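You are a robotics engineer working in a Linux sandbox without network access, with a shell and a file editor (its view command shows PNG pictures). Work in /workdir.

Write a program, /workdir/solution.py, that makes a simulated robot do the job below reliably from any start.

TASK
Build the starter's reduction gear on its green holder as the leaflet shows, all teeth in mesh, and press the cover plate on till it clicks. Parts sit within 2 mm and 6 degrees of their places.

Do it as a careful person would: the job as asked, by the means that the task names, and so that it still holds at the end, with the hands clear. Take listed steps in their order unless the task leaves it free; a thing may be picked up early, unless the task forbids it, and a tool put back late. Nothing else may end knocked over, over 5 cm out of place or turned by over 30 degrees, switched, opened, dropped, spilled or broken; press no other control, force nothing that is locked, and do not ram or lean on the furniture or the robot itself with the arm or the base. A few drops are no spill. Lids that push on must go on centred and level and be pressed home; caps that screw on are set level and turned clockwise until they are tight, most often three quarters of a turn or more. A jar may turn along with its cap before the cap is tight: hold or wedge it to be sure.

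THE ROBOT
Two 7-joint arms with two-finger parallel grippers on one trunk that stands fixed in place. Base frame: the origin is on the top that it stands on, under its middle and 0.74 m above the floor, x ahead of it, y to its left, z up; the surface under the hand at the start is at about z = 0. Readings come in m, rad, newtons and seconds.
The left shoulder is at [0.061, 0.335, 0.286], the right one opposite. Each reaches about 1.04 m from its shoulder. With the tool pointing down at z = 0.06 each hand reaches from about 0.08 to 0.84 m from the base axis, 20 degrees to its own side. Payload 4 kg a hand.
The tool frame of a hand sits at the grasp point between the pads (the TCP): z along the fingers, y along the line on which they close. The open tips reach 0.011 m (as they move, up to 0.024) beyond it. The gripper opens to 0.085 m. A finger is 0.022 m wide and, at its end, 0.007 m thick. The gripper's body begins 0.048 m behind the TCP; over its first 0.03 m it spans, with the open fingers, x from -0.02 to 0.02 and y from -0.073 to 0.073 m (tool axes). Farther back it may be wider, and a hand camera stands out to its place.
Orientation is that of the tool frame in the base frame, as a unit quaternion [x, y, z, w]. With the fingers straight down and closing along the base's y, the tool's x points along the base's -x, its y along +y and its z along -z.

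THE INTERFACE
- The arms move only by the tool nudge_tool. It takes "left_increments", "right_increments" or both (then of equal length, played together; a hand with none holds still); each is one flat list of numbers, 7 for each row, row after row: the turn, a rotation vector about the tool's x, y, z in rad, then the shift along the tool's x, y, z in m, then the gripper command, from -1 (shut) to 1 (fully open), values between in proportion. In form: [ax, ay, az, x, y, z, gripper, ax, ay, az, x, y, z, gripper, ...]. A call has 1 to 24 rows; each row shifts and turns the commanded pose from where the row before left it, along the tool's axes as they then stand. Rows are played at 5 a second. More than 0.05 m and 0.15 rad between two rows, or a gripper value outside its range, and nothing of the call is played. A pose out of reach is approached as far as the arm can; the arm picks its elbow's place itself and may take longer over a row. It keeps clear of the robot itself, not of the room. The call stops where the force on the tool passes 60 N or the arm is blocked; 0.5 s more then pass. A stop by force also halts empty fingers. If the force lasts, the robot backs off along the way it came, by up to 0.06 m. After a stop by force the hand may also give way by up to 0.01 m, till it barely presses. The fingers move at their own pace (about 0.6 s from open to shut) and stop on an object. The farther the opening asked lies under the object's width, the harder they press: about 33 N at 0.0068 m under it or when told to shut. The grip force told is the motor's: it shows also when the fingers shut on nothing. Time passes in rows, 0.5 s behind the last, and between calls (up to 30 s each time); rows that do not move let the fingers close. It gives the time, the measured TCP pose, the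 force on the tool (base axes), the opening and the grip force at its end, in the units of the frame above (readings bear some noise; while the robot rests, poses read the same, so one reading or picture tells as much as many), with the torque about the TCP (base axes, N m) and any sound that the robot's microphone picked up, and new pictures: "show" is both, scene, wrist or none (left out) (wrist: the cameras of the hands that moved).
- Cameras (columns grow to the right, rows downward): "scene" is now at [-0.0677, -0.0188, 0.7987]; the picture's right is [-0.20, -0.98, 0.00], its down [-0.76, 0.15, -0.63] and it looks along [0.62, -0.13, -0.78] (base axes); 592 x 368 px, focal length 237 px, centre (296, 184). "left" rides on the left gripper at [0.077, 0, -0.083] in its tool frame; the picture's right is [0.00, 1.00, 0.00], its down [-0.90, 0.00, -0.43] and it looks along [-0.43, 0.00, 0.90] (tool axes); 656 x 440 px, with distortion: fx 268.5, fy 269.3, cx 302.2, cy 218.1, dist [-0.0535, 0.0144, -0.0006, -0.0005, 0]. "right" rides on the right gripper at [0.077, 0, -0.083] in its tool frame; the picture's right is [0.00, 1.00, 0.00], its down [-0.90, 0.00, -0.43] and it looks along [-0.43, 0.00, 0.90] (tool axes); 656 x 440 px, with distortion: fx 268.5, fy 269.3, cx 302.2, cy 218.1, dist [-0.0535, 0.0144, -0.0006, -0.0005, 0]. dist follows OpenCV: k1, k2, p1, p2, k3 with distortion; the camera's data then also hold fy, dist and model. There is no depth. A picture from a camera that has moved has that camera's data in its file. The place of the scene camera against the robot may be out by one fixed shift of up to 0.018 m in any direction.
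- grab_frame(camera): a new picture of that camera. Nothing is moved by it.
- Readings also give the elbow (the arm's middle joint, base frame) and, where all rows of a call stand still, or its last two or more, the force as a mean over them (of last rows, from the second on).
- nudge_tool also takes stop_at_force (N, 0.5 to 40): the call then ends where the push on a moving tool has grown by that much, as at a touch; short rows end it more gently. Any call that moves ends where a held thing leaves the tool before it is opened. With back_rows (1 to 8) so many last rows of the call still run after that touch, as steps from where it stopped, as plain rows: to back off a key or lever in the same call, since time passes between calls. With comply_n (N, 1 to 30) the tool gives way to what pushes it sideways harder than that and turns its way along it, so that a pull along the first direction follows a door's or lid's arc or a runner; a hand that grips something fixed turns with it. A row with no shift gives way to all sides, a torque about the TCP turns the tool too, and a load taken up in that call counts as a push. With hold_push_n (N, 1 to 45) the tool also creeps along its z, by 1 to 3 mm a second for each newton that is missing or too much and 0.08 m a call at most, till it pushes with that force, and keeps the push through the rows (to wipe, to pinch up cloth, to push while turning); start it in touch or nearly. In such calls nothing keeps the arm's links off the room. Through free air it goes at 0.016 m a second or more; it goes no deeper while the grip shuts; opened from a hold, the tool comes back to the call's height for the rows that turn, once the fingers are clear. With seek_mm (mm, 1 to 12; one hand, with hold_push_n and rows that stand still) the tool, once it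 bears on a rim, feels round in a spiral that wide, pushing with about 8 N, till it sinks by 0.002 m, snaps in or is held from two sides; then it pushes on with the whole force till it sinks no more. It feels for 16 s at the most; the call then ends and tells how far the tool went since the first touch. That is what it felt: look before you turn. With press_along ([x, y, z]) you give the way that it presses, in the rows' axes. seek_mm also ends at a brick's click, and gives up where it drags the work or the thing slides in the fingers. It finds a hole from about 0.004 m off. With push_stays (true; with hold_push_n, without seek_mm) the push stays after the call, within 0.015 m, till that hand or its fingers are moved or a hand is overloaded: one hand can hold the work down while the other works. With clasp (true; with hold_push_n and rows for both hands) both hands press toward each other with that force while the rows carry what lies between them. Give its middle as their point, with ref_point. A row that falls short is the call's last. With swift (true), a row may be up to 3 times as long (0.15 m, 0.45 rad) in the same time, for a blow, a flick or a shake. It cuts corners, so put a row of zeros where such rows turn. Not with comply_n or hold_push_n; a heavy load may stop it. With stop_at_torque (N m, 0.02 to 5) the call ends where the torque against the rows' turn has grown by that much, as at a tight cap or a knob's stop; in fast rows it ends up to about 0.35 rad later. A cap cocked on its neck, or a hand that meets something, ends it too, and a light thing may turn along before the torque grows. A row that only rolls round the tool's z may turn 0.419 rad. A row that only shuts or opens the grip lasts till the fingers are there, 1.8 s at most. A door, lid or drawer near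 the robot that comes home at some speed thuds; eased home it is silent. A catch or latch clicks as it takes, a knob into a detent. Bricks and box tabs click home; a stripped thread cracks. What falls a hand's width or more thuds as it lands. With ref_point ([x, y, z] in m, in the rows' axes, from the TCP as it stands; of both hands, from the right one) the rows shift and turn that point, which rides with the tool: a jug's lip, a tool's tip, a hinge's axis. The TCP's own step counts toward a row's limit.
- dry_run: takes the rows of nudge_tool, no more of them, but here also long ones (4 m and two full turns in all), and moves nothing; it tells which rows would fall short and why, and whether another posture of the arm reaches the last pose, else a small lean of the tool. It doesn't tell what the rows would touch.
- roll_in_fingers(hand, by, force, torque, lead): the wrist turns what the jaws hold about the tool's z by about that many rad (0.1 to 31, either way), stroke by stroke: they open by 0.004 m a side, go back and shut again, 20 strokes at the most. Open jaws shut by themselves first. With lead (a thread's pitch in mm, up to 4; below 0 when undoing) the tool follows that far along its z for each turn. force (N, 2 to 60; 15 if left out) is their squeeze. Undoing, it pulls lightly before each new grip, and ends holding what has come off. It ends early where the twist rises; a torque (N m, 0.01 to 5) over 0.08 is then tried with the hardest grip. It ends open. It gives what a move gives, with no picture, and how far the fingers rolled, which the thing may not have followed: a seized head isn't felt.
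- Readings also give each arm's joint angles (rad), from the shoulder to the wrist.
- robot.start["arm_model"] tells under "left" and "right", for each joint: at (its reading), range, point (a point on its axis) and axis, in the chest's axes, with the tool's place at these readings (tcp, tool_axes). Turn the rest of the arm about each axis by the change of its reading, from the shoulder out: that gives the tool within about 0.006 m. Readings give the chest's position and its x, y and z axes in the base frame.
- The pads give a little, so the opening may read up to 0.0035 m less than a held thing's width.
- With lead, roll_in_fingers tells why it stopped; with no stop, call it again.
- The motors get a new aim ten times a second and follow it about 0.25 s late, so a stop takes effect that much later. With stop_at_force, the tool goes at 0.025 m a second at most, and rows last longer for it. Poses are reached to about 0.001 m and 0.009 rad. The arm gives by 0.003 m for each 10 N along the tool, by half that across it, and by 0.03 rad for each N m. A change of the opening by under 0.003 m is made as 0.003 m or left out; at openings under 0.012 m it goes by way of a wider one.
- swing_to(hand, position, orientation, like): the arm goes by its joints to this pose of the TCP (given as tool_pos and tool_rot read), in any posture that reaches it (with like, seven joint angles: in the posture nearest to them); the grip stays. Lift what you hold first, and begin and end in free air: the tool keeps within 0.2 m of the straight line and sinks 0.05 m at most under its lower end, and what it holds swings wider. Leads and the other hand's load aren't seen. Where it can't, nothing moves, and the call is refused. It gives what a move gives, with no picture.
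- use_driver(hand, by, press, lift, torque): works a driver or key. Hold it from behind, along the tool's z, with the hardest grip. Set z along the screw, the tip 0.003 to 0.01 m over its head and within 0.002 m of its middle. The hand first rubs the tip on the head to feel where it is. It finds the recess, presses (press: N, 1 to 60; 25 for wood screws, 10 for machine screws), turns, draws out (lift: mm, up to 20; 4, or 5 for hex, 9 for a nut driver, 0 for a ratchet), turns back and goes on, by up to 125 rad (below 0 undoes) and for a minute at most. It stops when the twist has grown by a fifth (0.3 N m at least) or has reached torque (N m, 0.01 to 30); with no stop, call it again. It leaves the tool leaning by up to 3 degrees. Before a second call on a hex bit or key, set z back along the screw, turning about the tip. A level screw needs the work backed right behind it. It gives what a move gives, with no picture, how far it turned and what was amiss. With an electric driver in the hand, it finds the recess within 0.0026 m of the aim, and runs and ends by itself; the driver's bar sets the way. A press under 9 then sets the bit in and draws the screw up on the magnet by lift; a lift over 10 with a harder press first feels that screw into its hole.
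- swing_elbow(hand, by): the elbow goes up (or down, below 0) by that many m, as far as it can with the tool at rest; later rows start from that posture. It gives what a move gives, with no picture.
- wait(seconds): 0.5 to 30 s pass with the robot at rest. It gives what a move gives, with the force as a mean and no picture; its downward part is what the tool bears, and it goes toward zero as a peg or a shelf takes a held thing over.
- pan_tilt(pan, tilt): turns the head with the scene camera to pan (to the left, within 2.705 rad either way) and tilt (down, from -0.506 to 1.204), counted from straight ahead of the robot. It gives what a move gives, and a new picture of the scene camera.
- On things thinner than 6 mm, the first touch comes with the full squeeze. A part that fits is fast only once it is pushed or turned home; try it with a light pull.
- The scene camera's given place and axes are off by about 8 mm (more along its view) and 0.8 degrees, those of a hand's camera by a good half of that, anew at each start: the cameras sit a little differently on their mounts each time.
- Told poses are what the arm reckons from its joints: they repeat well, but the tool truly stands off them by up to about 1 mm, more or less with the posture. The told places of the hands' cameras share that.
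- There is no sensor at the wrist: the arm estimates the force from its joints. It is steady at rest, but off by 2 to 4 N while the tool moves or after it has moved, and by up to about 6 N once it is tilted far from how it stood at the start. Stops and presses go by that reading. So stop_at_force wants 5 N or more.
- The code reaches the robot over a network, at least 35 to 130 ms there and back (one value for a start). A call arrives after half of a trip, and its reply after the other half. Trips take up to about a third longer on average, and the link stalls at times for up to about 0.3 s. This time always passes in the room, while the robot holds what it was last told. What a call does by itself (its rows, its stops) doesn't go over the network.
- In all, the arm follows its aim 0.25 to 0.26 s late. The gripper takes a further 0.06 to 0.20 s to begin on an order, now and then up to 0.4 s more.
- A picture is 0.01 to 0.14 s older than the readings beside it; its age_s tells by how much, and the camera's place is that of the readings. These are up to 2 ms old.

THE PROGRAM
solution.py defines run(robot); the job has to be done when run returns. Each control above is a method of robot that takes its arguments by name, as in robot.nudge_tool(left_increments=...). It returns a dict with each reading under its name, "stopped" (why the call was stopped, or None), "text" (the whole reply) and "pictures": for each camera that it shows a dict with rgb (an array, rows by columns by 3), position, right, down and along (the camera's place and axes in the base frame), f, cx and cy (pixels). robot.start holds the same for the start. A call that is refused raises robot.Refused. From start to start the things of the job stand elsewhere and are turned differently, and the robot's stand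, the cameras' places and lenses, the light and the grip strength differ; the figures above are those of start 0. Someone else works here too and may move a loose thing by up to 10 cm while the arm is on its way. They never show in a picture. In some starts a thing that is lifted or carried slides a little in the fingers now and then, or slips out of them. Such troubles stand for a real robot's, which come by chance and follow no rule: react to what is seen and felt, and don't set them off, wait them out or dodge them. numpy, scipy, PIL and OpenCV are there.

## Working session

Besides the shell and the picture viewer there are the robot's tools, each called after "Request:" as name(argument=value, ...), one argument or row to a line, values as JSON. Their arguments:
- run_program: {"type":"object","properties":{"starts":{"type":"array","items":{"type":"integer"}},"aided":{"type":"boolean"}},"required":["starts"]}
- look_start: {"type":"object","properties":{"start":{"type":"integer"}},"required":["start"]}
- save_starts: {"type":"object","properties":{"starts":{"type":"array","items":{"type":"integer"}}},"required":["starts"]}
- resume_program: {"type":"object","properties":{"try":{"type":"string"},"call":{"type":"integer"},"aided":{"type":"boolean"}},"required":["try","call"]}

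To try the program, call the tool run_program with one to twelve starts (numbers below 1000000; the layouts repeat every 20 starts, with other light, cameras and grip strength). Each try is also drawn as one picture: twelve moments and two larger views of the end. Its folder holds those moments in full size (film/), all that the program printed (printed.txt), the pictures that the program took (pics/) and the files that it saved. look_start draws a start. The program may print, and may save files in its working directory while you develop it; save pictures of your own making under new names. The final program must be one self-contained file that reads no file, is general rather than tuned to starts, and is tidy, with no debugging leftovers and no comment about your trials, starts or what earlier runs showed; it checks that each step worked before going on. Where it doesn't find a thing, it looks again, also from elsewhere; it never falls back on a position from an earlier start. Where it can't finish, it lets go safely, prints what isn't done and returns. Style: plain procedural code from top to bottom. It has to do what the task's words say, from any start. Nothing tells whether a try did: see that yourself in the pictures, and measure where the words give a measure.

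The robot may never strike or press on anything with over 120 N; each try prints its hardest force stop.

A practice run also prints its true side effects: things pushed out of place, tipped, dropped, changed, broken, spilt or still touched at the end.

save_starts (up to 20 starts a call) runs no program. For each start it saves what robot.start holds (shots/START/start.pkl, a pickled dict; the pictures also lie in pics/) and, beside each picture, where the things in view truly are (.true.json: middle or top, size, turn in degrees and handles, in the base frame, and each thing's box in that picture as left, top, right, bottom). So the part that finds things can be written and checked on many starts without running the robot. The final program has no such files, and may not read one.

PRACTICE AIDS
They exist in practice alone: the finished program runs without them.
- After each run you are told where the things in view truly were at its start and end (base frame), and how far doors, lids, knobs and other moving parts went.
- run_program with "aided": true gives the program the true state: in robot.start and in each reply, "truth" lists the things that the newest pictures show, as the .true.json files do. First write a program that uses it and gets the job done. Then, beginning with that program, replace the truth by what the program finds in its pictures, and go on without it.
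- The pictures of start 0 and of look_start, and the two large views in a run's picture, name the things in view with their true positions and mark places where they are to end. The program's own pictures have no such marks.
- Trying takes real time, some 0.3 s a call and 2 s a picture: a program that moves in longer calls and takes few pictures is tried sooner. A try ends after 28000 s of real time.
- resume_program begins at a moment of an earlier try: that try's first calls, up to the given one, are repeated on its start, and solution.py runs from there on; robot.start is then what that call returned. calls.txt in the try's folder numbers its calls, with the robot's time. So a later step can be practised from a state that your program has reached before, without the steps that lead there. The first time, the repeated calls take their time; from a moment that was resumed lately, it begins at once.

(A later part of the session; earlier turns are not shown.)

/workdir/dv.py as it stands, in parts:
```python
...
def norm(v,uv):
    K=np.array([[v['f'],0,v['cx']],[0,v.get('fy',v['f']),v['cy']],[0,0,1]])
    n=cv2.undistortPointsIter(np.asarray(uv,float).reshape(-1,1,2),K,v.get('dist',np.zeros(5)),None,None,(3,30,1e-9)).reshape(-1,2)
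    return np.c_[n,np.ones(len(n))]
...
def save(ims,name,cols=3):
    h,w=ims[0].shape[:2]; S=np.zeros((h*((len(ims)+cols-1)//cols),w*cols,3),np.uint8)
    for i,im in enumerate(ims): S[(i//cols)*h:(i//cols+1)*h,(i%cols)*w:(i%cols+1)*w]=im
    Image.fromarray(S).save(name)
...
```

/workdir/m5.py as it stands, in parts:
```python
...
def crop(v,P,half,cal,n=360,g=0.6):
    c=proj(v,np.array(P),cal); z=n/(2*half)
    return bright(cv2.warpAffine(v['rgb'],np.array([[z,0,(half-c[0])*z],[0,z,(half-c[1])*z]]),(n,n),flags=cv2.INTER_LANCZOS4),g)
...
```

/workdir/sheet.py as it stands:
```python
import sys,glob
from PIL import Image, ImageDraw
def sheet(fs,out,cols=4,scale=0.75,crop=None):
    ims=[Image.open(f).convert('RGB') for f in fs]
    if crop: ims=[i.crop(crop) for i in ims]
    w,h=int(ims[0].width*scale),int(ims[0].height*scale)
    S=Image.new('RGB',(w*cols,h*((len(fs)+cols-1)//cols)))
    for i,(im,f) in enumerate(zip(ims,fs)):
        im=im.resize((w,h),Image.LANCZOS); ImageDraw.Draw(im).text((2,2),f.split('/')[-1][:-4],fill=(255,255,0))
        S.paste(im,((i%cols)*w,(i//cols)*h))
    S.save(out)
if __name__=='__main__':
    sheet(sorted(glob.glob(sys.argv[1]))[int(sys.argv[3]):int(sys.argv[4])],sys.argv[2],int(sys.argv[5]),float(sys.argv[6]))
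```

```bash
cd /workdir; cat runs/005_start0/solution.py | tail -25; sed -n 1,55p runs/005_start0/printed.txt | cut -c1-140; cat runs/006_start0/solution.py | tail -22; sed -n 1,53p runs/006_start0/printed.txt | cut -c1-140
```

```text
    return r
CAM=np.array([0.077,0,-0.083])
def run(robot):
    note(robot.start)
    print([a for a in dir(robot) if not a.startswith('_')])
    move(robot,'left',[0.35,0.35,0.35],down())
    rng=np.random.default_rng(0)
    for k in range(4):
        t=np.array([0.36,-0.04,0.16])+rng.uniform(-0.03,0.03,3)
        R=down(rng.uniform(-1,1))
        print('new target')
        for i in range(5):
            move(robot,'right',t,R)
    print('small steps')
    for d in ([0.0003,0,0],[0,0.0003,0],[-0.0003,0,0],[0,0,0.0005]):
        for i in range(6):
            r=note(robot.nudge_tool(right_increments=[0,0,0]+d+[1]))
            print(d,r['right_tool_pos'],r['right_tool_rot'],r['right_ft_force'],r['time'])
    r=robot.dry_run(right_increments=[0,0,0,0.3,0,0,1, 0,0,0,0,-0.25,0.15,1])
    print(r)
    r=robot.dry_run(right_increments=[0,0,0,0.03,0,0,1])
    print(r)
    r=robot.grab_frame(camera='right')
    print({k:v for k,v in r.items() if k!='pictures'})
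    print({k:v for k,v in r['pictures']['right'].items() if k!='rgb'})
['Refused', 'start']
move left [0.35 0.35 0.35] err [-0.1  0.1 -0.8] [ 0.002  0.    -0.002] None 3.8
new target
move right [ 0.3682 -0.0538  0.1325] err [-0.8 -0.3 -0.1] [ 0.002 -0.001  0.001] None 5.7
move right [ 0.3682 -0.0538  0.1325] err [ 0.1 -0.5 -0.5] [ 0.002 -0.001  0.001] None 6.4
move right [ 0.3682 -0.0538  0.1325] err [1.4 0.4 0.5] [ 0.002 -0.001  0.001] None 7.2
move right [ 0.3682 -0.0538  0.1325] err [-0.7 -0.5  0.2] [-0.005  0.007  0.001] None 7.9
move right [ 0.3682 -0.0538  0.1325] err [0.2 0.4 0.4] [ 0.002 -0.001  0.001] None 8.7
new target
move right [ 0.3788 -0.0152  0.1664] err [-0.2 -0.1 -0.6] [ 0.003 -0.003 -0.003] None 11.4
move right [ 0.3788 -0.0152  0.1664] err [-0.3 -0.1  0.4] [-0.001  0.004 -0.001] None 12.2
move right [ 0.3788 -0.0152  0.1664] err [ 0.1 -0.4  0. ] [ 0.003 -0.003 -0.001] None 12.9
move right [ 0.3788 -0.0152  0.1664] err [ 0.   0.6 -0.1] [-0.001  0.006 -0.001] None 13.6
move right [ 0.3788 -0.0152  0.1664] err [-0.3 -0.5 -0.3] [ 0.003 -0.003 -0.001] None 14.4
new target
move right [ 0.3626 -0.0139  0.179 ] err [-0.5  0.4  0.2] [0.    0.    0.009] None 17.1
move right [ 0.3626 -0.0139  0.179 ] err [ 1.  -0.   0.2] [-0.002  0.001 -0.002] None 17.9
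move right [ 0.3626 -0.0139  0.179 ] err [-0.4  0.3 -0.1] [-0.002  0.001 -0.002] None 18.6
move right [ 0.3626 -0.0139  0.179 ] err [-0.3  0.3  0. ] [-0.002  0.001 -0.002] None 19.3
move right [ 0.3626 -0.0139  0.179 ] err [ 0.8 -1.  -0.2] [-0.002  0.001 -0.002] None 20.1
new target
move right [ 0.3814 -0.068   0.1738] err [-0.6  0.5  0.2] [0.003 0.003 0.005] None 21.2
move right [ 0.3814 -0.068   0.1738] err [0.5 0.3 0.5] [ 0.003  0.003 -0.003] None 22.0
move right [ 0.3814 -0.068   0.1738] err [ 0.1 -0.8 -0.6] [ 0.001 -0.004 -0.003] None 22.7
move right [ 0.3814 -0.068   0.1738] err [-0.7  0.6  0.3] [ 0.001 -0.004  0.005] None 23.4
move right [ 0.3814 -0.068   0.1738] err [0.7 0.3 0.4] [-0.006  0.008 -0.001] None 24.2
small steps
[0.0003, 0, 0] [0.382, -0.0678, 0.1741] [0.317, 0.948, 0.004, -0.002] [0.4, 0.3, 0.9] 24.9
[0.0003, 0, 0] [0.381, -0.0676, 0.1743] [0.317, 0.948, 0.004, -0.002] [0.4, -0.3, 0.4] 25.7
[0.0003, 0, 0] [0.3811, -0.0676, 0.1744] [0.317, 0.948, 0.004, -0.002] [0.4, -0.3, 0.4] 26.4
[0.0003, 0, 0] [0.3811, -0.0676, 0.1743] [0.317, 0.948, 0.004, -0.002] [0.4, -0.3, 0.4] 27.1
[0.0003, 0, 0] [0.3811, -0.0676, 0.1743] [0.317, 0.948, 0.004, -0.002] [0.4, -0.3, 0.4] 27.9
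[0.0003, 0, 0] [0.3802, -0.0676, 0.1739] [0.317, 0.948, 0.004, -0.002] [-0.1, -0.2, 0.4] 28.6
[0, 0.0003, 0] [0.3803, -0.0676, 0.1739] [0.317, 0.948, 0.004, -0.002] [-0.1, -0.2, 0.5] 29.4
[0, 0.0003, 0] [0.3803, -0.0665, 0.1741] [0.317, 0.948, 0.004, -0.002] [0.0, -0.2, 0.5] 30.1
[0, 0.0003, 0] [0.3813, -0.0667, 0.174] [0.317, 0.948, 0.004, -0.002] [-0.1, -0.1, 0.8] 30.9
[0, 0.0003, 0] [0.3812, -0.0666, 0.1739] [0.317, 0.948, 0.004, -0.002] [-0.1, -0.1, 0.8] 31.6
[0, 0.0003, 0] [0.3813, -0.0657, 0.174] [0.317, 0.948, 0.004, -0.002] [0.1, -0.8, 1.1] 32.3
[0, 0.0003, 0] [0.3814, -0.0658, 0.1739] [0.317, 0.948, 0.004, -0.002] [0.1, -0.8, 1.1] 33.1
[-0.0003, 0, 0] [0.3814, -0.0658, 0.174] [0.317, 0.948, 0.004, -0.002] [0.1, -0.8, 1.1] 33.8
[-0.0003, 0, 0] [0.3826, -0.0657, 0.174] [0.317, 0.948, 0.004, -0.002] [0.3, -0.3, 0.5] 34.6
[-0.0003, 0, 0] [0.3825, -0.0657, 0.1739] [0.317, 0.948, 0.004, -0.002] [0.3, -0.3, 0.5] 35.3
[-0.0003, 0, 0] [0.3825, -0.0657, 0.1739] [0.317, 0.948, 0.004, -0.002] [0.3, -0.2, 0.5] 36.0
[-0.0003, 0, 0] [0.3821, -0.0668, 0.174] [0.317, 0.948, 0.004, -0.002] [0.5, 0.0, 0.9] 36.8
[-0.0003, 0, 0] [0.3832, -0.067, 0.1738] [0.317, 0.948, 0.004, -0.002] [-0.1, -0.2, 0.7] 37.5
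[0, 0, 0.0005] [0.3833, -0.0672, 0.1727] [0.317, 0.948, 0.004, -0.002] [-0.1, -0.7, 1.0] 38.3
[0, 0, 0.0005] [0.3833, -0.0672, 0.1727] [0.317, 0.948, 0.004, -0.002] [-0.1, -0.7, 1.0] 39.0
[0, 0, 0.0005] [0.3833, -0.0672, 0.1727] [0.317, 0.948, 0.004, -0.002] [-0.1, -0.7, 1.0] 39.8
[0, 0, 0.0005] [0.3832, -0.0669, 0.1717] [0.317, 0.948, 0.004, -0.002] [0.5, -0.1, 1.1] 40.5
[0, 0, 0.0005] [0.3832, -0.0669, 0.1718] [0.317, 0.948, 0.004, -0.002] [0.5, -0.1, 1.1] 41.2
[0, 0, 0.0005] [0.3832, -0.0672, 0.1706] [0.317, 0.948, 0.004, -0.002] [-0.1, -0.1, 1.1] 42.0
{'stopped': None, 'text': "right hand would fall short: row 2 (row 2: the arm would meet the robot's body; short by 0.135 m and 0.0 rad; no 
{'stopped': None, 'text': 'every row is in reach', 'every row is in reach': '', 'pictures': {}}
{'stopped': None, 'text': 'taken', 'taken': ''}
{'position': array([ 0.3214, -0.0211,  0.254 ]), 'right': array([0.6023, 0.7983, 0.0048]), 'down': array([ 0.7216, -0.5469,  0.4245]), 'alon
    return r
def run(robot):
    note(robot.start)
    C={h:list(pose(h)) for h in ('left','right')}
    log=[]
    def step(row,n=1):
        r=note(robot.nudge_tool(left_increments=(row+[1])*n,right_increments=(row+[1])*n))
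        out=''
        for h in C:
            for i in range(n):
                C[h][0]=C[h][0]+C[h][1]@np.array(row[3:]); C[h][1]=C[h][1]@Rot.from_rotvec(row[:3]).as_matrix()
            p,R=pose(h)
            out+=' | %s %s %s %s'%(np.round(C[h][0]*1000,1),np.round(p*1000,1),np.round(Rot.from_matrix(down().T@C[h][1]).as_rotvec()*1000),np.round(Rot.from_matrix(down().T@R).as_rotvec()*1000))
        print(out, r['left_joint angles'])
    step([0,0,0,0,0,0])
    for i in range(12): step([0,0,0,0.0002,0,0])
    for i in range(8): step([0,0,0,-0.0002,0,0])
    for i in range(4): step([0,0,0,0,0,0])
    for i in range(8): step([0,0,0,0,0,0.005])
    for i in range(8): step([0,0,0.002,0,0,0])
    for i in range(8): step([0.002,0,0,0,0,0])
    for i in range(4): step([0,0,0,0,0,0.0005],10)
 | [452.3  84.  274.3] [452.3  83.8 274.3] [ 0.  0. -2.] [0. 0. 0.] | [ 463.8 -283.8  311.8] [ 463.7 -284.   311.8] [-2. -2.  0.] [-2. -2.  
 | [452.1  84.  274.3] [452.3  83.8 274.3] [ 0.  0. -2.] [0. 0. 0.] | [ 463.6 -283.8  311.8] [ 463.7 -284.   311.8] [-2. -2.  0.] [-2. -2.  
 | [451.9  84.  274.3] [452.3  83.8 274.3] [ 0.  0. -2.] [0. 0. 0.] | [ 463.4 -283.8  311.8] [ 463.7 -284.   311.8] [-2. -2.  0.] [-2. -2.  
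 | [451.7  84.  274.3] [452.3  84.  274.2] [ 0.  0. -2.] [ 0.  0. -2.] | [ 463.2 -283.8  311.8] [ 462.5 -283.8  311.8] [-2. -2.  0.] [-2. -2
 | [451.5  84.  274.3] [451.2  84.2 274.2] [ 0.  0. -2.] [ 0.  0. -2.] | [ 463.  -283.8  311.8] [ 462.5 -283.8  311.8] [-2. -2.  0.] [-2. -2
 | [451.3  84.  274.3] [451.3  84.2 274.2] [ 0.  0. -2.] [ 0.  0. -2.] | [ 462.8 -283.8  311.8] [ 462.5 -283.8  311.8] [-2. -2.  0.] [-2. -2
 | [451.1  84.  274.3] [451.3  84.2 274.2] [ 0.  0. -2.] [ 0.  0. -2.] | [ 462.6 -283.8  311.8] [ 462.5 -283.8  311.8] [-2. -2.  0.] [-2. -2
 | [450.9  84.  274.3] [451.3  84.2 274.2] [ 0.  0. -2.] [ 0.  0. -2.] | [ 462.4 -283.8  311.8] [ 462.5 -283.8  311.8] [-2. -2.  0.] [-2. -2
 | [450.7  84.  274.3] [451.3  84.2 274.2] [ 0.  0. -2.] [ 0.  0. -2.] | [ 462.2 -283.8  311.8] [ 462.5 -283.8  311.8] [-2. -2.  0.] [-2. -2
 | [450.5  84.  274.3] [450.1  83.5 273.9] [ 0.  0. -2.] [ 0.  0. -2.] | [ 462.  -283.8  311.8] [ 461.7 -283.6  311.7] [-2. -2.  0.] [-2. -2
 | [450.3  84.  274.3] [450.2  83.6 274. ] [ 0.  0. -2.] [ 0.  0. -2.] | [ 461.8 -283.8  311.8] [ 461.7 -283.6  311.6] [-2. -2.  0.] [-2. -2
 | [450.1  84.  274.3] [450.2  83.6 274. ] [ 0.  0. -2.] [ 0.  0. -2.] | [ 461.6 -283.8  311.8] [ 461.7 -283.6  311.6] [-2. -2.  0.] [-2. -2
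 | [449.9  84.  274.3] [450.2  83.6 274. ] [ 0.  0. -2.] [ 0.  0. -2.] | [ 461.4 -283.8  311.8] [ 461.7 -283.6  311.6] [-2. -2.  0.] [-2. -2
 | [450.1  84.  274.3] [450.2  83.6 274. ] [ 0.  0. -2.] [ 0.  0. -2.] | [ 461.6 -283.8  311.8] [ 461.7 -283.6  311.6] [-2. -2.  0.] [-2. -2
 | [450.3  84.  274.3] [450.2  83.6 274. ] [ 0.  0. -2.] [ 0.  0. -2.] | [ 461.8 -283.8  311.8] [ 461.7 -283.6  311.6] [-2. -2.  0.] [-2. -2
 | [450.5  84.  274.3] [450.2  83.6 274. ] [ 0.  0. -2.] [ 0.  0. -2.] | [ 462.  -283.8  311.8] [ 461.7 -283.6  311.6] [-2. -2.  0.] [-2. -2
 | [450.7  84.  274.3] [450.2  83.6 274. ] [ 0.  0. -2.] [ 0.  0. -2.] | [ 462.2 -283.8  311.8] [ 461.7 -283.6  311.6] [-2. -2.  0.] [-2. -2
 | [450.9  84.  274.3] [451.4  84.3 274. ] [ 0.  0. -2.] [ 0.  0. -2.] | [ 462.4 -283.8  311.8] [ 461.7 -283.6  311.6] [-2. -2.  0.] [-2. -2
 | [451.1  84.  274.3] [451.3  84.3 273.9] [ 0.  0. -2.] [ 0.  0. -2.] | [ 462.6 -283.8  311.8] [ 462.8 -284.   311.7] [-2. -2.  0.] [-2. -2
 | [451.3  84.  274.3] [451.3  84.3 274. ] [ 0.  0. -2.] [ 0.  0. -2.] | [ 462.8 -283.8  311.8] [ 462.7 -284.   311.7] [-2. -2.  0.] [-2. -2
 | [451.5  84.  274.3] [451.3  84.3 273.9] [ 0.  0. -2.] [ 0.  0. -2.] | [ 463.  -283.8  311.8] [ 462.7 -284.   311.7] [-2. -2.  0.] [-2. -2
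 | [451.5  84.  274.3] [451.3  84.3 273.9] [ 0.  0. -2.] [ 0.  0. -2.] | [ 463.  -283.8  311.8] [ 462.7 -284.   311.7] [-2. -2.  0.] [-2. -2
 | [451.5  84.  274.3] [451.3  84.3 273.9] [ 0.  0. -2.] [ 0.  0. -2.] | [ 463.  -283.8  311.8] [ 462.7 -284.   311.7] [-2. -2.  0.] [-2. -2
 | [451.5  84.  274.3] [451.3  84.3 273.9] [ 0.  0. -2.] [ 0.  0. -2.] | [ 463.  -283.8  311.8] [ 462.7 -284.   311.7] [-2. -2.  0.] [-2. -2
 | [451.5  84.  274.3] [451.3  84.3 273.9] [ 0.  0. -2.] [ 0.  0. -2.] | [ 463.  -283.8  311.8] [ 462.7 -284.   311.7] [-2. -2.  0.] [-2. -2
 | [451.5  84.  269.3] [451.1  84.1 269.3] [ 0.  0. -2.] [ 0.  0. -2.] | [ 463.  -283.8  306.8] [ 462.5 -283.9  306.8] [-2. -2.  0.] [-2. -2
 | [451.5  84.  264.3] [451.4  84.2 264.1] [ 0.  0. -2.] [ 0.  0. -2.] | [ 463.  -283.8  301.8] [ 462.5 -283.7  301.4] [-2. -2.  0.] [-2. -2
 | [451.5  84.  259.3] [451.3  84.1 259.3] [ 0.  0. -2.] [ 0.  0. -2.] | [ 463.  -283.8  296.8] [ 462.6 -283.4  297.1] [-2. -2.  0.] [-2. -2
 | [451.5  84.  254.3] [451.4  84.  253.9] [ 0.  0. -2.] [ 0.  0. -2.] | [ 463.  -283.8  291.8] [ 462.4 -284.   291.3] [-2. -2.  0.] [ 0. -2
 | [451.5  84.  249.3] [451.7  83.7 248.9] [ 0.  0. -2.] [ 0.  0. -2.] | [ 463.1 -283.7  286.8] [ 462.8 -284.1  286.9] [-2. -2.  0.] [-2. -2
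 | [451.5  84.  244.3] [451.3  83.7 244.6] [ 0.  0. -2.] [ 0.  0. -2.] | [ 463.1 -283.7  281.8] [ 463.1 -284.1  282. ] [-2. -2.  0.] [-2. -2
 | [451.5  84.  239.3] [451.6  83.8 238.4] [ 0.  0. -2.] [ 0.  0. -2.] | [ 463.1 -283.7  276.8] [ 462.9 -284.4  277.1] [-2. -2.  0.] [-2. -2
 | [451.5  84.  234.3] [451.7  83.6 234.4] [ 0.  0. -2.] [ 0.  0. -2.] | [ 463.1 -283.7  271.8] [ 463.2 -284.3  272. ] [-2. -2.  0.] [-2. -2
 | [451.5  84.  234.3] [451.7  83.6 234.6] [0. 0. 0.] [ 0.  0. -2.] | [ 463.1 -283.7  271.8] [ 463.  -284.4  272.1] [-2. -2.  2.] [-2. -2.  
 | [451.5  84.  234.3] [451.7  83.6 234.6] [0. 0. 2.] [ 0.  0. -2.] | [ 463.1 -283.7  271.8] [ 463.1 -284.4  272.1] [-2. -2.  4.] [-2. -2.  
 | [451.5  84.  234.3] [451.8  83.6 234.5] [0. 0. 4.] [0. 0. 8.] | [ 463.1 -283.7  271.8] [ 463.1 -284.4  272.1] [-2. -2.  6.] [-2. -2.  8.]
 | [451.5  84.  234.3] [451.7  83.6 234.5] [0. 0. 6.] [0. 0. 8.] | [ 463.1 -283.7  271.8] [ 463.1 -284.4  272.1] [-2. -2.  8.] [-2. -2.  8.]
 | [451.5  84.  234.3] [451.7  83.6 234.5] [0. 0. 8.] [0. 0. 8.] | [ 463.1 -283.7  271.8] [ 463.1 -284.4  272.1] [-2. -2. 10.] [-2. -2.  8.]
 | [451.5  84.  234.3] [451.7  83.6 234.5] [ 0.  0. 10.] [0. 0. 8.] | [ 463.1 -283.7  271.8] [ 463.1 -284.4  272.1] [-2. -2. 12.] [-2. -2.  
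 | [451.5  84.  234.3] [451.7  83.6 234.5] [ 0.  0. 12.] [0. 0. 8.] | [ 463.1 -283.7  271.8] [ 463.1 -284.4  272.1] [-2. -2. 14.] [-2. -2.  
 | [451.5  84.  234.3] [451.7  83.6 234.5] [ 0.  0. 14.] [ 0.  0. 16.] | [ 463.1 -283.7  271.8] [ 463.1 -284.4  272. ] [-2. -2. 16.] [-2. -2
 | [451.5  84.  234.3] [451.7  83.6 234.4] [ 2.  0. 14.] [ 0.  0. 16.] | [ 463.1 -283.7  271.8] [ 463.1 -284.4  272.1] [-0. -2. 16.] [-2. -2
 | [451.5  84.  234.3] [451.7  83.6 234.5] [ 4.  0. 14.] [ 0.  0. 16.] | [ 463.1 -283.7  271.8] [ 463.1 -284.4  272. ] [ 2. -2. 16.] [-2. -2
 | [451.5  84.  234.3] [451.7  83.5 234.4] [ 6.  0. 14.] [ 8.  2. 18.] | [ 463.1 -283.7  271.8] [ 463.  -284.1  272. ] [ 4. -2. 16.] [ 6.  0
 | [451.5  84.  234.3] [451.8  83.7 234.6] [ 8.  0. 14.] [ 8.  2. 16.] | [ 463.1 -283.7  271.8] [ 463.1 -284.3  272. ] [ 6. -2. 16.] [ 6. -2
 | [451.5  84.  234.3] [451.8  83.7 234.5] [10.  0. 14.] [ 8.  2. 16.] | [ 463.1 -283.7  271.8] [ 463.1 -284.3  272. ] [ 8. -2. 16.] [ 6.  0
 | [451.5  84.  234.3] [451.8  83.7 234.5] [12.  0. 14.] [ 8.  2. 16.] | [ 463.1 -283.7  271.8] [ 463.1 -284.3  272. ] [10. -2. 16.] [ 6.  0
 | [451.5  84.  234.3] [451.8  83.7 234.5] [14.  0. 14.] [ 8.  2. 16.] | [ 463.1 -283.7  271.8] [ 463.1 -284.3  272. ] [12. -2. 16.] [ 6.  0
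 | [451.5  84.  234.3] [451.8  83.7 234.4] [16.  0. 14.] [18.  4. 16.] | [ 463.1 -283.7  271.8] [ 463.  -284.2  272. ] [14. -2. 16.] [16.  2
 | [451.5  83.9 229.3] [451.5  83.8 228.5] [16.  0. 14.] [16.  4. 16.] | [ 463.1 -283.8  266.8] [ 463.1 -284.2  266.1] [14. -2. 16.] [16.  2
 | [451.5  83.8 224.3] [451.5  84.1 224.2] [16.  0. 14.] [18.  4. 16.] | [ 463.1 -283.9  261.8] [ 462.9 -284.5  261.8] [14. -2. 16.] [16.  2
 | [451.5  83.8 219.3] [451.8  83.6 219.5] [16.  0. 14.] [16.  4. 16.] | [ 463.1 -283.9  256.8] [ 463.2 -284.4  257.3] [14. -2. 16.] [16.  0
 | [451.5  83.7 214.3] [451.4  83.8 214. ] [16.  0. 14.] [16.  4. 16.] | [ 463.1 -284.   251.8] [ 463.2 -284.4  251.9] [14. -2. 16.] [16.  2
```

```bash
mkdir -p /workdir/ex && cd /workdir && cat > xb.py <<'E'
import numpy as np, cv2, math, pickle
from scipy.spatial.transform import Rotation as Rot
np.set_printoptions(suppress=True,precision=4,linewidth=170)
S={}; AIM={}; GRIP={}
CAM=np.array([0.077,0,-0.083])
FLIP=np.diag([-1.,1,-1])
def frame(q):
    return (Rot.from_rotvec([q[4],q[5],0])*Rot.from_euler('z',q[3])).as_matrix()@FLIP
def reading(h,near=0.0):
    r=S['r']; R=Rot.from_quat(r[h+'_tool_rot']).as_matrix()@FLIP
    ax=np.cross([0,0,1],R[:,2]); n=np.linalg.norm(ax); lean=ax*(math.atan2(n,R[2,2])/n if n>1e-9 else 1)
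    Z=Rot.from_rotvec(-lean).as_matrix()@R; y=math.atan2(Z[1,0],Z[0,0])
    y+=2*math.pi*round((near-y)/2/math.pi)
    return np.r_[r[h+'_tool_pos'],y,lean[:2]]
def tip(w): return 0.011+math.sqrt(0.0575**2-(0.037-(0.085-w)/2)**2)-0.044
def begin(robot,yaws=None,grips=None):
    S['robot']=robot; S['r']=robot.start
    for h in ('left','right'):
        AIM[h]=reading(h,(yaws or {}).get(h,0)); GRIP[h]=(grips or {}).get(h,robot.start[h+'_width'])
def Q(x,y,z,yaw,lx=0,ly=0): return np.array([x,y,z,yaw,lx,ly],float)
def rows_to(a,b,g,step,turn=0.14):
    n=max(1,math.ceil(max(np.linalg.norm(b[:3]-a[:3])/step,(abs(b[3]-a[3])+np.linalg.norm(b[4:]-a[4:]))/turn)))
    rows=[]
    for i in range(n):
        u,v=a+(b-a)*i/n,a+(b-a)*(i+1)/n; R=frame(u)
        rows.append(list(Rot.from_matrix(R.T@frame(v)).as_rotvec())+list(R.T@(v[:3]-u[:3]))+[g])
    return rows
def move(h,*way,w=None,step=0.045,rest=1,tag='',**kw):
    if w is not None: GRIP[h]=w
    g=float(np.clip(GRIP[h]/0.0425-1,-1,1)); a=AIM[h]; rows=[]
    for b in way: rows+=rows_to(a,b,g,step); a=b
    rows+=[[0]*6+[g]]*rest
    for i in range(0,len(rows),24):
        k=dict(kw)
        if i+24<len(rows): k.pop('show',None)
        r=S['r']=S['robot'].nudge_tool(**{h+'_increments':[float(x) for row in rows[i:i+24] for x in row]},**k)
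        if r['stopped']: break
    q=reading(h,a[3]); e=q-a
    AIM[h]=a if np.abs(e[:3]).max()<0.0015 and np.abs(e[3:]).max()<0.015 and not r['stopped'] else q
    print(tag or 'mv',h[0],np.round(q[:3]*1000,1),np.round(q[3:],3),'e',np.round(e[:3]*1000,1),'F',r[h+'_ft_force'],'T',r[h+'_torque'],'w',r[h+'_width'],r[h+'_finger_force'],r['stopped'] or '',[(k,v) for k,v in r.items() if 'sound' in k or 'heard' in k or 'micro' in k] or '')
    if kw.get('hold_push_n') or r['stopped']: print('   TEXT',[l for l in r['text'].split('\n') if not l.startswith(('left_','right_','chest','head','time'))])
    return r
def dz(q,d): return q+np.array([0,0,d,0,0,0])
def at(q,z): q=q.copy(); q[2]=z; return q
def grip(h,w,**kw): return move(h,w=w,rest=2,tag='grip',**kw)
def settle(h,q,tol=0.0003,n=6,off=np.zeros(3)):
    for i in range(n):
        m=reading(h,q[3]); e=(q[:3]+frame(q)@off)-(m[:3]+frame(m)@off)
        if np.hypot(e[0],e[1])<tol: break
        b=AIM[h].copy(); b[:2]+=e[:2]*0.7
        move(h,dz(b,0.002),b,rest=1,tag='  trim')
    return e
def look(h,t,d,yaw,ang=0.15,safe=0.16,lean=(0,0),**kw):
    R=frame(Q(0,0,0,yaw,*lean)); p=np.array(t)-R@(np.array([-math.sin(ang),0,math.cos(ang)])*d+CAM)
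    q=Q(*p,yaw,*lean)
    return move(h,at(AIM[h],max(AIM[h][2],safe)),at(q,max(q[2],safe)),q,show='wrist',tag='look',**kw)
def pol(c,r,a): return np.array([c[0]+r*math.cos(a),c[1]+r*math.sin(a)])
E
cat > mk.sh <<'E'
#!/bin/bash
cat /workdir/xb.py /workdir/ex/$1.py > /workdir/solution.py
E
chmod +x mk.sh
cat > ex/e1.py <<'E'
def run(robot):
    begin(robot)
    move('left',Q(0.35,0.4,0.33,1.0),Q(0.25,0.55,0.33,2.0))
    h='right'
    K=(0.32217,0.11307); ky=-0.6144; H=(0.357,-0.039)
    a=ky+math.radians(240)
    p=pol(K,0.0378,a)
    yaw=a-math.pi/2-math.pi
    print('yaw',yaw)
    z=0.044-0.012+tip(0.01)
    q=Q(*p,z,yaw)
    move(h,at(q,0.2),w=0.026)
    move(h,dz(q,0.03),show='wrist')
    settle(h,dz(q,0.03),0.0005)
    move(h,q,step=0.01,stop_at_force=10,show='wrist')
    grip(h,0,show='wrist')
    move(h,dz(q,0.02),step=0.01,show='wrist')
    move(h,at(q,0.16),show='both',rest=3)
    t=Q(*pol(H,0.0378,a-ky),0.16,yaw-ky)
    move(h,t,show='both',rest=3)
    move(h,at(t,z+0.07),show='wrist',rest=2)
    settle(h,at(t,z+0.07),0.0005)
    move(h,at(t,z+0.035),step=0.004,stop_at_force=10,show='both')
    move(h,rest=3)
E
./mk.sh e1
```

```text
(no output)
```

Request:
run_program(
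  starts=[0],
)

```text
start 0: the program ran to its end; ended at 28 s after 17 calls; force stops 0; side effects: gear case is still touched; picture: runs/009_start0/film.png
truly, at the start (base frame, m): gear case middle [0.328, 0.108, 0.022], turned -125.0 degrees; planet carrier middle [0.504, 0.296, 0.04], turned 7.0 degrees; ring gear middle [0.463, 0.056, 0.007], turned -96.0 degrees; sun gear middle [0.463, 0.144, 0.08], turned -95.0 degrees; planet bush middle [0.37, -0.158, 0.006], turned -1.0 degrees; planet gear middle [0.467, -0.048, 0.006], turned 75.0 degrees; planet bush middle [0.322, -0.183, 0.006], turned -165.0 degrees; planet gear middle [0.243, -0.255, 0.006], turned -161.0 degrees; gear damper middle [0.26, -0.311, 0.007], turned 170.0 degrees; planet gear middle [0.406, -0.19, 0.006], turned 170.0 degrees; cover plate middle [0.462, -0.367, 0.007], turned -30.0 degrees; wooden shaft block middle [0.466, 0.184, 0.032], turned -95.0 degrees; gear leaflet middle [0.625, -0.002, 0.133], turned -91.0 degrees; end cover middle [0.462, 0.435, 0.024], turned -100.0 degrees; blue regulator middle [0.352, 0.421, 0.01], turned -102.0 degrees
truly, at the end (base frame, m): gear case middle [0.364, -0.04, 0.07], turned -91.0 degrees; planet carrier middle [0.504, 0.296, 0.04], turned 7.0 degrees; ring gear middle [0.463, 0.056, 0.007], turned -96.0 degrees; sun gear middle [0.463, 0.144, 0.08], turned -95.0 degrees; planet bush middle [0.37, -0.158, 0.006], turned -1.0 degrees; planet gear middle [0.467, -0.048, 0.006], turned 75.0 degrees; gear damper middle [0.227, -0.09, 0.007], turned -13.0 degrees; planet bush middle [0.322, -0.183, 0.006], turned -165.0 degrees; planet gear middle [0.243, -0.255, 0.006], turned -161.0 degrees; gear damper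 middle [0.26, -0.311, 0.007], turned 170.0 degrees; planet bush middle [0.193, -0.181, 0.006], turned -75.0 degrees; planet gear middle [0.406, -0.19, 0.006], turned 170.0 degrees; cover plate middle [0.462, -0.367, 0.007], turned -30.0 degrees; gear leaflet middle [0.625, -0.002, 0.133], turned -91.0 degrees; wooden shaft block middle [0.466, 0.184, 0.032], turned -95.0 degrees; bearing sleeve middle [0.277, 0.625, 0.005], turned -90.0 degrees
.004 -0.   ] e [0.5 0.4 0.1] F [0.9, -1.0, 1.0] T [0.14, 0.17, -0.03] w 0.0851 0.1  
yaw -1.137998775598299
mv r [287.5  97.4 199. ] [-1.142 -0.004  0.   ] e [-0.4  0.2 -1. ] F [1.4, 0.0, 1.5] T [0.25, 0.11, 0.01] w 0.0256 0.1  
mv r [287.8  96.8  86.3] [-1.141 -0.002  0.001] e [-0.1 -0.4 -0.2] F [0.2, -0.4, 1.3] T [0.11, -0.16, 0.1] w 0.0256 0.0  
mv r [287.8  96.6  56.2] [-1.141 -0.001 -0.002] e [-0.1 -0.6 -0.3] F [-0.2, 0.3, 0.9] T [0.13, -0.16, 0.21] w 0.0256 0.0  
grip r [287.7  96.6  56.2] [-1.141 -0.002  0.001] e [-0.2 -0.6 -0.3] F [-0.3, 0.3, 1.1] T [0.1, -0.17, 0.19] w 0.008 32.5  
mv r [287.5  97.1  76.3] [-1.141 -0.003  0.002] e [-0.4 -0.1 -0.2] F [0.2, 0.1, -0.7] T [0.15, -0.18, 0.0] w 0.008 33.4  
mv r [287.6  96.7 159.7] [-1.141 -0.003  0.002] e [-0.3 -0.5 -0.3] F [1.1, 0.6, -0.9] T [-0.07, -0.06, -0.02] w 0.008 33.2  
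mv r [338.  -72.1 159.9] [-0.522 -0.003  0.003] e [-0.1 -0.4 -0.1] F [0.4, -0.9, -0.5] T [0.17, 0.01, 0.12] w 0.008 33.0  
mv r [337.4 -72.  126.9] [-0.524 -0.001  0.002] e [-0.7 -0.3  0.4] F [0.7, -1.0, -1.5] T [0.16, -0.09, 0.12] w 0.008 32.6  
  trim r [338.2 -72.3 126.8] [-0.524 -0.001  0.002] e [-0.4 -0.7  0.3] F [0.0, -1.2, -0.8] T [0.14, 0.0, 0.12] w 0.008 33.0  
  trim r [338.5 -71.2 126.6] [-0.524 -0.001  0.002] e [-0.  -0.   0.1] F [0.5, 0.2, -1.2] T [0.24, 0.07, 0.16] w 0.008 32.9  
  trim r [338.3 -72.2 126.9] [-0.524 -0.001  0.002] e [ 0.1 -0.7  0.4] F [-0.1, 0.0, -0.8] T [0.12, -0.09, 0.33] w 0.008 32.6  
  trim r [338.  -71.2 126.7] [-0.524 -0.001  0.002] e [-0.1  0.   0.2] F [0.2, 0.1, -0.2] T [0.08, -0.04, 0.15] w 0.008 33.4  
  trim r [337.7 -72.1 126.9] [-0.524 -0.001  0.002] e [-0.5 -0.5  0.4] F [0.6, -1.0, -0.7] T [0.23, -0.01, 0.08] w 0.008 32.7  
  trim r [338.4 -71.7 126.5] [-0.524 -0.001  0.002] e [-0.  -0.4  0. ] F [0.8, -0.2, -1.8] T [0.07, -0.03, 0.11] w 0.008 33.5  
mv r [338.4 -71.7 104.2] [-0.518  0.001 -0.002] e [ 0.3  0.  12.7] F [1.9, 0.5, -0.7] T [0.09, 0.0, 0.24] w 0.008 32.7 stopped in row 8 (right hand): the force on the tool changed by as much as was asked; the commanded pose now lies on the row's line, as far along as the tool got 
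   TEXT ["right joints allow a turn about the tool's z of: [6.109, -2.269]", "stopped in row 8 (right hand): the force on the tool changed by as much as was asked; the commanded pose now lies on the row's line, as far along as the tool got"]
mv r [338.5 -71.7 104.1] [-0.522  0.001 -0.002] e [ 0.1  0.  -0.1] F [2.1, 1.9, 0.1] T [0.14, 0.02, 0.29] w 0.008 32.3
```

```bash
cd /workdir; ls runs/009_start0/pics | grep png | tr '\n' ' '; cat runs/009_start0/calls.txt | cut -c1-100 | tail -4; python - <<'E'
from sheet import sheet
import glob
fs=sorted(glob.glob(f'runs/009_start0/pics/*_right.png'))
sheet([fs[i] for i in (1,3,5,-1)],'pics/s.png',2,0.8)
E
```

```text
000_left.png 000_right.png 000_scene.png 004_right.png 005_right.png 006_right.png 007_right.png 009_right.png 009_scene.png 010_right.png 010_scene.png 011_right.png 019_right.png 019_scene.png 14 23.4 s nudge_tool
15 24.6 s nudge_tool
16 26.8 s nudge_tool
17 27.9 s nudge_tool
```

View /workdir/pics/s.png

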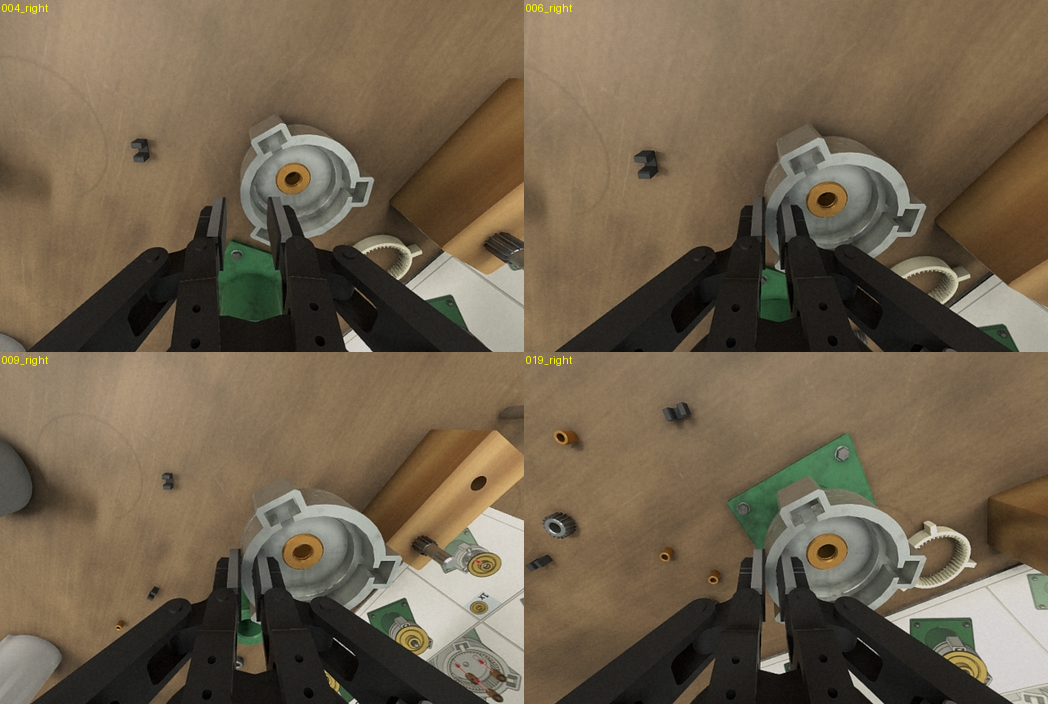

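```bash
cd /workdir
cat > xv.py <<'E'
from scipy.optimize import least_squares
CAL={'right':np.array([-3.81,2.15,-4.34,5.4,5.8,9.0])/1000,'left':np.array([6.44,-2.47,1.73,0.9,-6.9,-0.9])/1000}
def pic(h):
    v=dict(S['r']['pictures'][h]); v['hand']=h; v['q']=reading(h,AIM[h][3]); return v
def campose(v,cal=None):
    R=np.stack([v['right'],v['down'],v['along']],1); U,_,Vt=np.linalg.svd(R); R=U@Vt
    cal=CAL[v['hand']] if cal is None else cal
    return v['position']+R@cal[:3],R@Rot.from_rotvec(cal[3:6]).as_matrix()
def proj(v,P,cal=None):
    p,R=campose(v,cal); q=(np.asarray(P)-p)@R
    x,y=q[...,0]/q[...,2],q[...,1]/q[...,2]
    k1,k2,p1,p2,k3=v['dist']
    r2=x*x+y*y; s=1+r2*(k1+r2*(k2+r2*k3))
    return np.stack([v['cx']+v['f']*(x*s+2*p1*x*y+p2*(r2+2*x*x)), v['cy']+v['fy']*(y*s+p1*(r2+2*y*y)+2*p2*x*y)],-1)
def circle(r,z,n=48,c=(0,0),a0=0,a1=2*math.pi):
    a=a0+(np.arange(n)+0.5)/n*(a1-a0)
    return np.c_[c[0]+r*np.cos(a),c[1]+r*np.sin(a),np.full(n,z),-np.sin(a),np.cos(a),np.zeros(n)]
def line(a,b,n=8):
    a,b=np.array(a,float),np.array(b,float); s=((np.arange(n)+0.5)/n)[:,None]
    return np.c_[a+s*(b-a),np.tile((b-a)/np.linalg.norm(b-a),(n,1))]
def put(E,x,y,yaw,z=0):
    R=Rot.from_euler('z',yaw).as_matrix()
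    return np.c_[E[:,:3]@R.T+[x,y,z],E[:,3:]@R.T]
def seek(v,uv,nrm,reach):
    if 'img' not in v: v['img']=cv2.GaussianBlur(np.sqrt(v['rgb'].astype(np.float32)+8)*16,(0,0),0.6)
    s=np.arange(-reach-0.5,reach+0.51,0.25); tan=np.c_[-nrm[:,1],nrm[:,0]]
    pr=0
    for t in (-0.8,0,0.8):
        q=(uv[:,None]+t*tan[:,None]+s[None,:,None]*nrm[:,None]).astype(np.float32)
        pr=pr+cv2.remap(v['img'],q[...,0],q[...,1],cv2.INTER_CUBIC,borderMode=cv2.BORDER_REPLICATE)/3
    g=np.linalg.norm(pr[:,4:]-pr[:,:-4],axis=2); s=s[2:-2]
    pk=(g[:,1:-1]>=g[:,2:])&(g[:,1:-1]>g[:,:-2])
    k=np.argmax(pk*g[:,1:-1]*np.exp(-0.5*(s[1:-1]/(0.7*reach))**2),1)+1; i=np.arange(len(k))
    a,b,c=g[i,k-1],g[i,k],g[i,k+1]
    off=s[k]+0.25*np.clip(0.5*(a-c)/np.minimum(a-2*b+c,-1e-6),-1,1)
    H,W=v['rgb'].shape[:2]
    ok=pk[i,k-1]&(uv[:,0]>3)&(uv[:,0]<W-4)&(uv[:,1]>3)&(uv[:,1]<H-4)
    return off,ok*np.clip(b/12,0,1)
def fit(V,f,x,reaches=(4,3,2,1.5,1.5),prior=None,tag='fit'):
    x=np.array(x,float); x0=x.copy()
    for reach in reaches:
        obs=[]; E=f(x)
        for v in V:
            uv=proj(v,E[:,:3]); t=proj(v,E[:,:3]+1e-4*E[:,3:6])-uv; t/=np.linalg.norm(t,axis=1)[:,None]
            n=np.c_[t[:,1],-t[:,0]]; off,w=seek(v,uv,n,reach); obs.append((uv+off[:,None]*n,n,w))
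        def res(x):
            E=f(x)
            r=[w*np.sum((proj(v,E[:,:3])-q)*n,1) for v,(q,n,w) in zip(V,obs)]
            if prior is not None: r.append((x-x0)/prior*0.3)
            return np.concatenate(r)
        x=least_squares(res,x,loss='cauchy',f_scale=0.25*reach,x_scale=0.001,max_nfev=8).x
    r=res(x); w=np.concatenate([o[2] for o in obs]); r=r[:len(w)]
    print(tag,np.round(x*1000,2),'rms %.2f med %.2f good %.2f'%(np.sqrt(np.mean(r[w>0.5]**2)),np.median(abs(r[w>0.5])),np.mean(w>0.5)))
    return x
def mm(E): return E*[.001,.001,.001,1,1,1]
def rect(a,b,z,n=6,m=8): return np.vstack([line((a,-b*.9,z),(a,b*.9,z),m),line((a*.8,b,z),(-a*.8,b,z),n),line((-a,b*.9,z),(-a,-b*.9,z),m),line((-a*.8,-b,z),(a*.8,-b,z),n)])
def three(E,a=0): return np.vstack([put(E,0,0,a+k*2*math.pi/3) for k in range(3)])
M={}
M['case']=mm(np.vstack([three(np.vstack([circle(42.05,44,16,a0=0.33,a1=2.094-0.33),circle(35.4,44,16,a0=0.16,a1=2.094-0.16),line((47.3,-6.6,44),(47.3,6.6,44),5),line((51.05,-9,44),(51.05,9,44),6)]+[q for s in (-1,1) for q in (line((39.6,s*8.3,44),(46.3,s*8.3,44),3),line((42,s*12.14,44),(49,s*12.14,44),3),line((38.6,s*4.5,44),(38.6,s*7.5,44),2))]),math.pi),circle(14,22,24)]))
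M['bush']=mm(np.vstack([circle(5.5,11.3,24),circle(3.2,12,16)]))
M['planet']=mm(circle(5.6,12,32))
M['damper']=mm(rect(4,8,14))
M['ring']=mm(three(np.vstack([circle(35,14,20,a0=0.14,a1=2.094-0.14),line((36,3,14),(45,3,14),5),line((36,-3,14),(45,-3,14),5),line((46,-2,14),(46,2,14),3)])))
M['carrier']=mm(np.vstack([circle(26,66,60),circle(3.3,66,12),three(circle(2.5,80,10,(18.75,0)))]))
M['cover']=mm(np.vstack([circle(42,3,60),circle(8,13,24)]))
M['sun']=mm(circle(5.6,101,32))
def locate(V,name,x,y,yaw=0,z=0,**kw):
    return fit(V,lambda p:put(M[name],p[0],p[1],p[2],z),[x,y,yaw],prior=np.array([.01,.01,.3]),tag=name,**kw)
def harmonic(v,c,z,r0,r1,n):
    a=np.arange(360)*math.pi/180; r=np.linspace(r0,r1,6)[:,None]
    uv=proj(v,np.stack([c[0]+r*np.cos(a),c[1]+r*np.sin(a),z+0*r*a],-1)).astype(np.float32)
    g=cv2.remap(v['rgb'].astype(np.float32).mean(2),uv[...,0],uv[...,1],cv2.INTER_CUBIC).mean(0)
    s=np.sum(g*np.exp(1j*n*a))/180
    return np.angle(s)/n,abs(s)
E
cat > mk.sh <<'E'
#!/bin/bash
cat /workdir/xb.py /workdir/xv.py /workdir/ex/$1.py > /workdir/solution.py
E
cat > ex/e2.py <<'E'
def run(robot):
    begin(robot,{'left':2.0},{'right':0})
    h='right'
    grip(h,0.022)
    move(h,at(AIM[h],0.2),step=0.02)
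    H=(0.357,-0.039)
    V=[]
    for yaw in (-1.0,-0.0):
        look(h,(*H,0.092),0.135,yaw,ang=0.05,w=0.085); V.append(pic(h))
        fit(V[-1:],lambda p:put(M['case'],*p),[*H,0,0.048])
    move(h,Q(0.33,-0.35,0.3,-1.0))
    h='left'
    move(h,Q(0.40,0.35,0.25,0.0))
    look(h,(*H,0.092),0.135,0,ang=0.05); 
    fit([pic(h)],lambda p:put(M['case'],*p),[*H,0,0.048])
    look(h,(0.504,0.296,0.066),0.14,0.6,ang=0.05,safe=0.2)
    c=locate([pic(h)],'carrier',0.504,0.296,math.radians(97))
E
./mk.sh e2
```

```text
(no output)
```

Request:
resume_program(
  try="009_start0",
  call=17,
)

```text
start 0: the program ran to its end; ended at 49 s after 8 calls; force stops 0; side effects: none; picture: runs/010_start0/film.png
truly, at the start (base frame, m): gear case middle [0.328, 0.108, 0.022], turned -125.0 degrees; planet carrier middle [0.504, 0.296, 0.04], turned 7.0 degrees; ring gear middle [0.463, 0.056, 0.007], turned -96.0 degrees; sun gear middle [0.463, 0.144, 0.08], turned -95.0 degrees; planet bush middle [0.37, -0.158, 0.006], turned -1.0 degrees; planet gear middle [0.467, -0.048, 0.006], turned 75.0 degrees; planet bush middle [0.322, -0.183, 0.006], turned -165.0 degrees; planet gear middle [0.243, -0.255, 0.006], turned -161.0 degrees; gear damper middle [0.26, -0.311, 0.007], turned 170.0 degrees; planet gear middle [0.406, -0.19, 0.006], turned 170.0 degrees; cover plate middle [0.462, -0.367, 0.007], turned -30.0 degrees; wooden shaft block middle [0.466, 0.184, 0.032], turned -95.0 degrees; gear leaflet middle [0.625, -0.002, 0.133], turned -91.0 degrees; end cover middle [0.462, 0.435, 0.024], turned -100.0 degrees; blue regulator middle [0.352, 0.421, 0.01], turned -102.0 degrees
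truly, at the end (base frame, m): gear case middle [0.364, -0.04, 0.07], turned -91.0 degrees; planet carrier middle [0.504, 0.296, 0.04], turned 7.0 degrees; ring gear middle [0.463, 0.056, 0.007], turned -96.0 degrees; sun gear middle [0.463, 0.144, 0.08], turned -95.0 degrees; planet bush middle [0.37, -0.158, 0.006], turned -1.0 degrees; planet gear middle [0.467, -0.048, 0.006], turned 75.0 degrees; planet bush middle [0.322, -0.183, 0.006], turned -165.0 degrees; planet gear middle [0.243, -0.255, 0.006], turned -161.0 degrees; gear damper middle [0.26, -0.311, 0.007], turned 170.0 degrees; planet gear middle [0.406, -0.19, 0.006], turned 170.0 degrees; cover plate middle [0.462, -0.367, 0.007], turned -30.0 degrees; end cover middle [0.462, 0.435, 0.024], turned -100.0 degrees; wooden shaft block middle [0.466, 0.184, 0.032], turned -95.0 degrees; blue regulator middle [0.352, 0.421, 0.01], turned -102.0 degrees; small rectifier middle [0.464, 0.577, 0.01], turned -80.0 degrees; brush box middle [0.35, 0.488, 0.01], turned -75.0 degrees
grip r [338.3 -72.5 104.2] [-0.522  0.001 -0.002] e [-0.1 -1.   0. ] F [0.7, -1.0, 0.7] T [0.23, -0.13, 0.04] w 0.0224 0.0  
mv r [337.3 -72.4 200.3] [-0.522  0.001 -0.002] e [-1.1 -0.9  0.3] F [1.9, 0.3, 1.5] T [0.1, 0.13, 0.31] w 0.0224 0.2  
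look r [393.9 -99.  143.5] [-0.999 -0.004  0.002] e [-1.1 -0.9 -0.3] F [1.4, 0.5, 1.3] T [-0.01, 0.09, -0.03] w 0.0851 0.0  
fit [356.77 -38.79 -11.13  47.9 ] rms 0.23 med 0.16 good 0.97
look r [426.9 -40.2 143.5] [-0.002  0.     0.   ] e [-0.4 -1.2 -0.3] F [-0.6, 0.0, 1.5] T [0.09, -0.29, 0.1] w 0.0851 0.0  
fit [356.97 -38.84 -11.81  47.87] rms 0.23 med 0.17 good 0.87
mv r [ 328.5 -350.   301.4] [-1.006 -0.003 -0.001] e [-1.5  0.   1.4] F [0.4, 0.6, 1.9] T [0.16, -0.16, 0.04] w 0.0851 0.0  
mv l [399.  350.3 249.9] [0.004 0.002 0.004] e [-1.   0.3 -0.1] F [-0.8, -1.6, -0.2] T [0.34, -0.01, -0.07] w 0.0851 0.2  
look l [426.  -39.4 144.5] [0.004 0.004 0.004] e [-1.3 -0.4  0.7] F [0.8, 0.3, 1.4] T [0.02, 0.08, 0.02] w 0.0851 0.0  
fit [357.09 -38.68 -11.06  47.43] rms 0.21 med 0.14 good 0.86
look l [560.6 335.4 122.7] [ 0.597 -0.002  0.001] e [-1.2 -0.1 -0.1] F [-0.3, 0.9, 0.2] T [-0.28, -0.01, 0.02] w 0.0851 0.1  
carrier [ 503.94  296.13 1703.82] rms 0.64 med 0.34 good 0.68
```

```bash
cd /workdir; cat > cs.py <<'E'
import sys,glob
from PIL import Image, ImageDraw
# usage: cs.py run cols zoom  n:x,y,half ...   (crops of pictures)
run,cols,size=sys.argv[1],int(sys.argv[2]),int(sys.argv[3])
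fs=sorted(f for f in glob.glob(f'runs/{run}*/pics/*.png') if 'scene' not in f)
ims=[]
for a in sys.argv[4:]:
    n,c=a.split(':'); x,y,h=map(int,c.split(','))
    f=fs[int(n)] if n[0]=='-' else [g for g in fs if g.split('/')[-1].startswith(n)][0]
    im=Image.open(f).convert('RGB').crop((x-h,y-h,x+h,y+h)).resize((size,size),Image.BICUBIC).point(lambda v:int(255*(v/255)**0.8))
    ImageDraw.Draw(im).text((2,2),f.split('/')[-1][:-4],fill=(255,255,0)); ims.append(im)
S=Image.new('RGB',(size*cols,size*((len(ims)+cols-1)//cols)))
for i,im in enumerate(ims): S.paste(im,(i%cols*size,i//cols*size))
S.save('pics/s.png')
E
ls runs/010_start0/pics | grep png | tr '\n' ' '; cat runs/010_start0/calls.txt | tail -2;  python cs.py 010 2 480 -2:302,110,120 -1:302,105,80
```

```text
026_right.png 027_right.png 032_left.png 033_left.png 24 46.0 s nudge_tool
25 49.4 s nudge_tool
```

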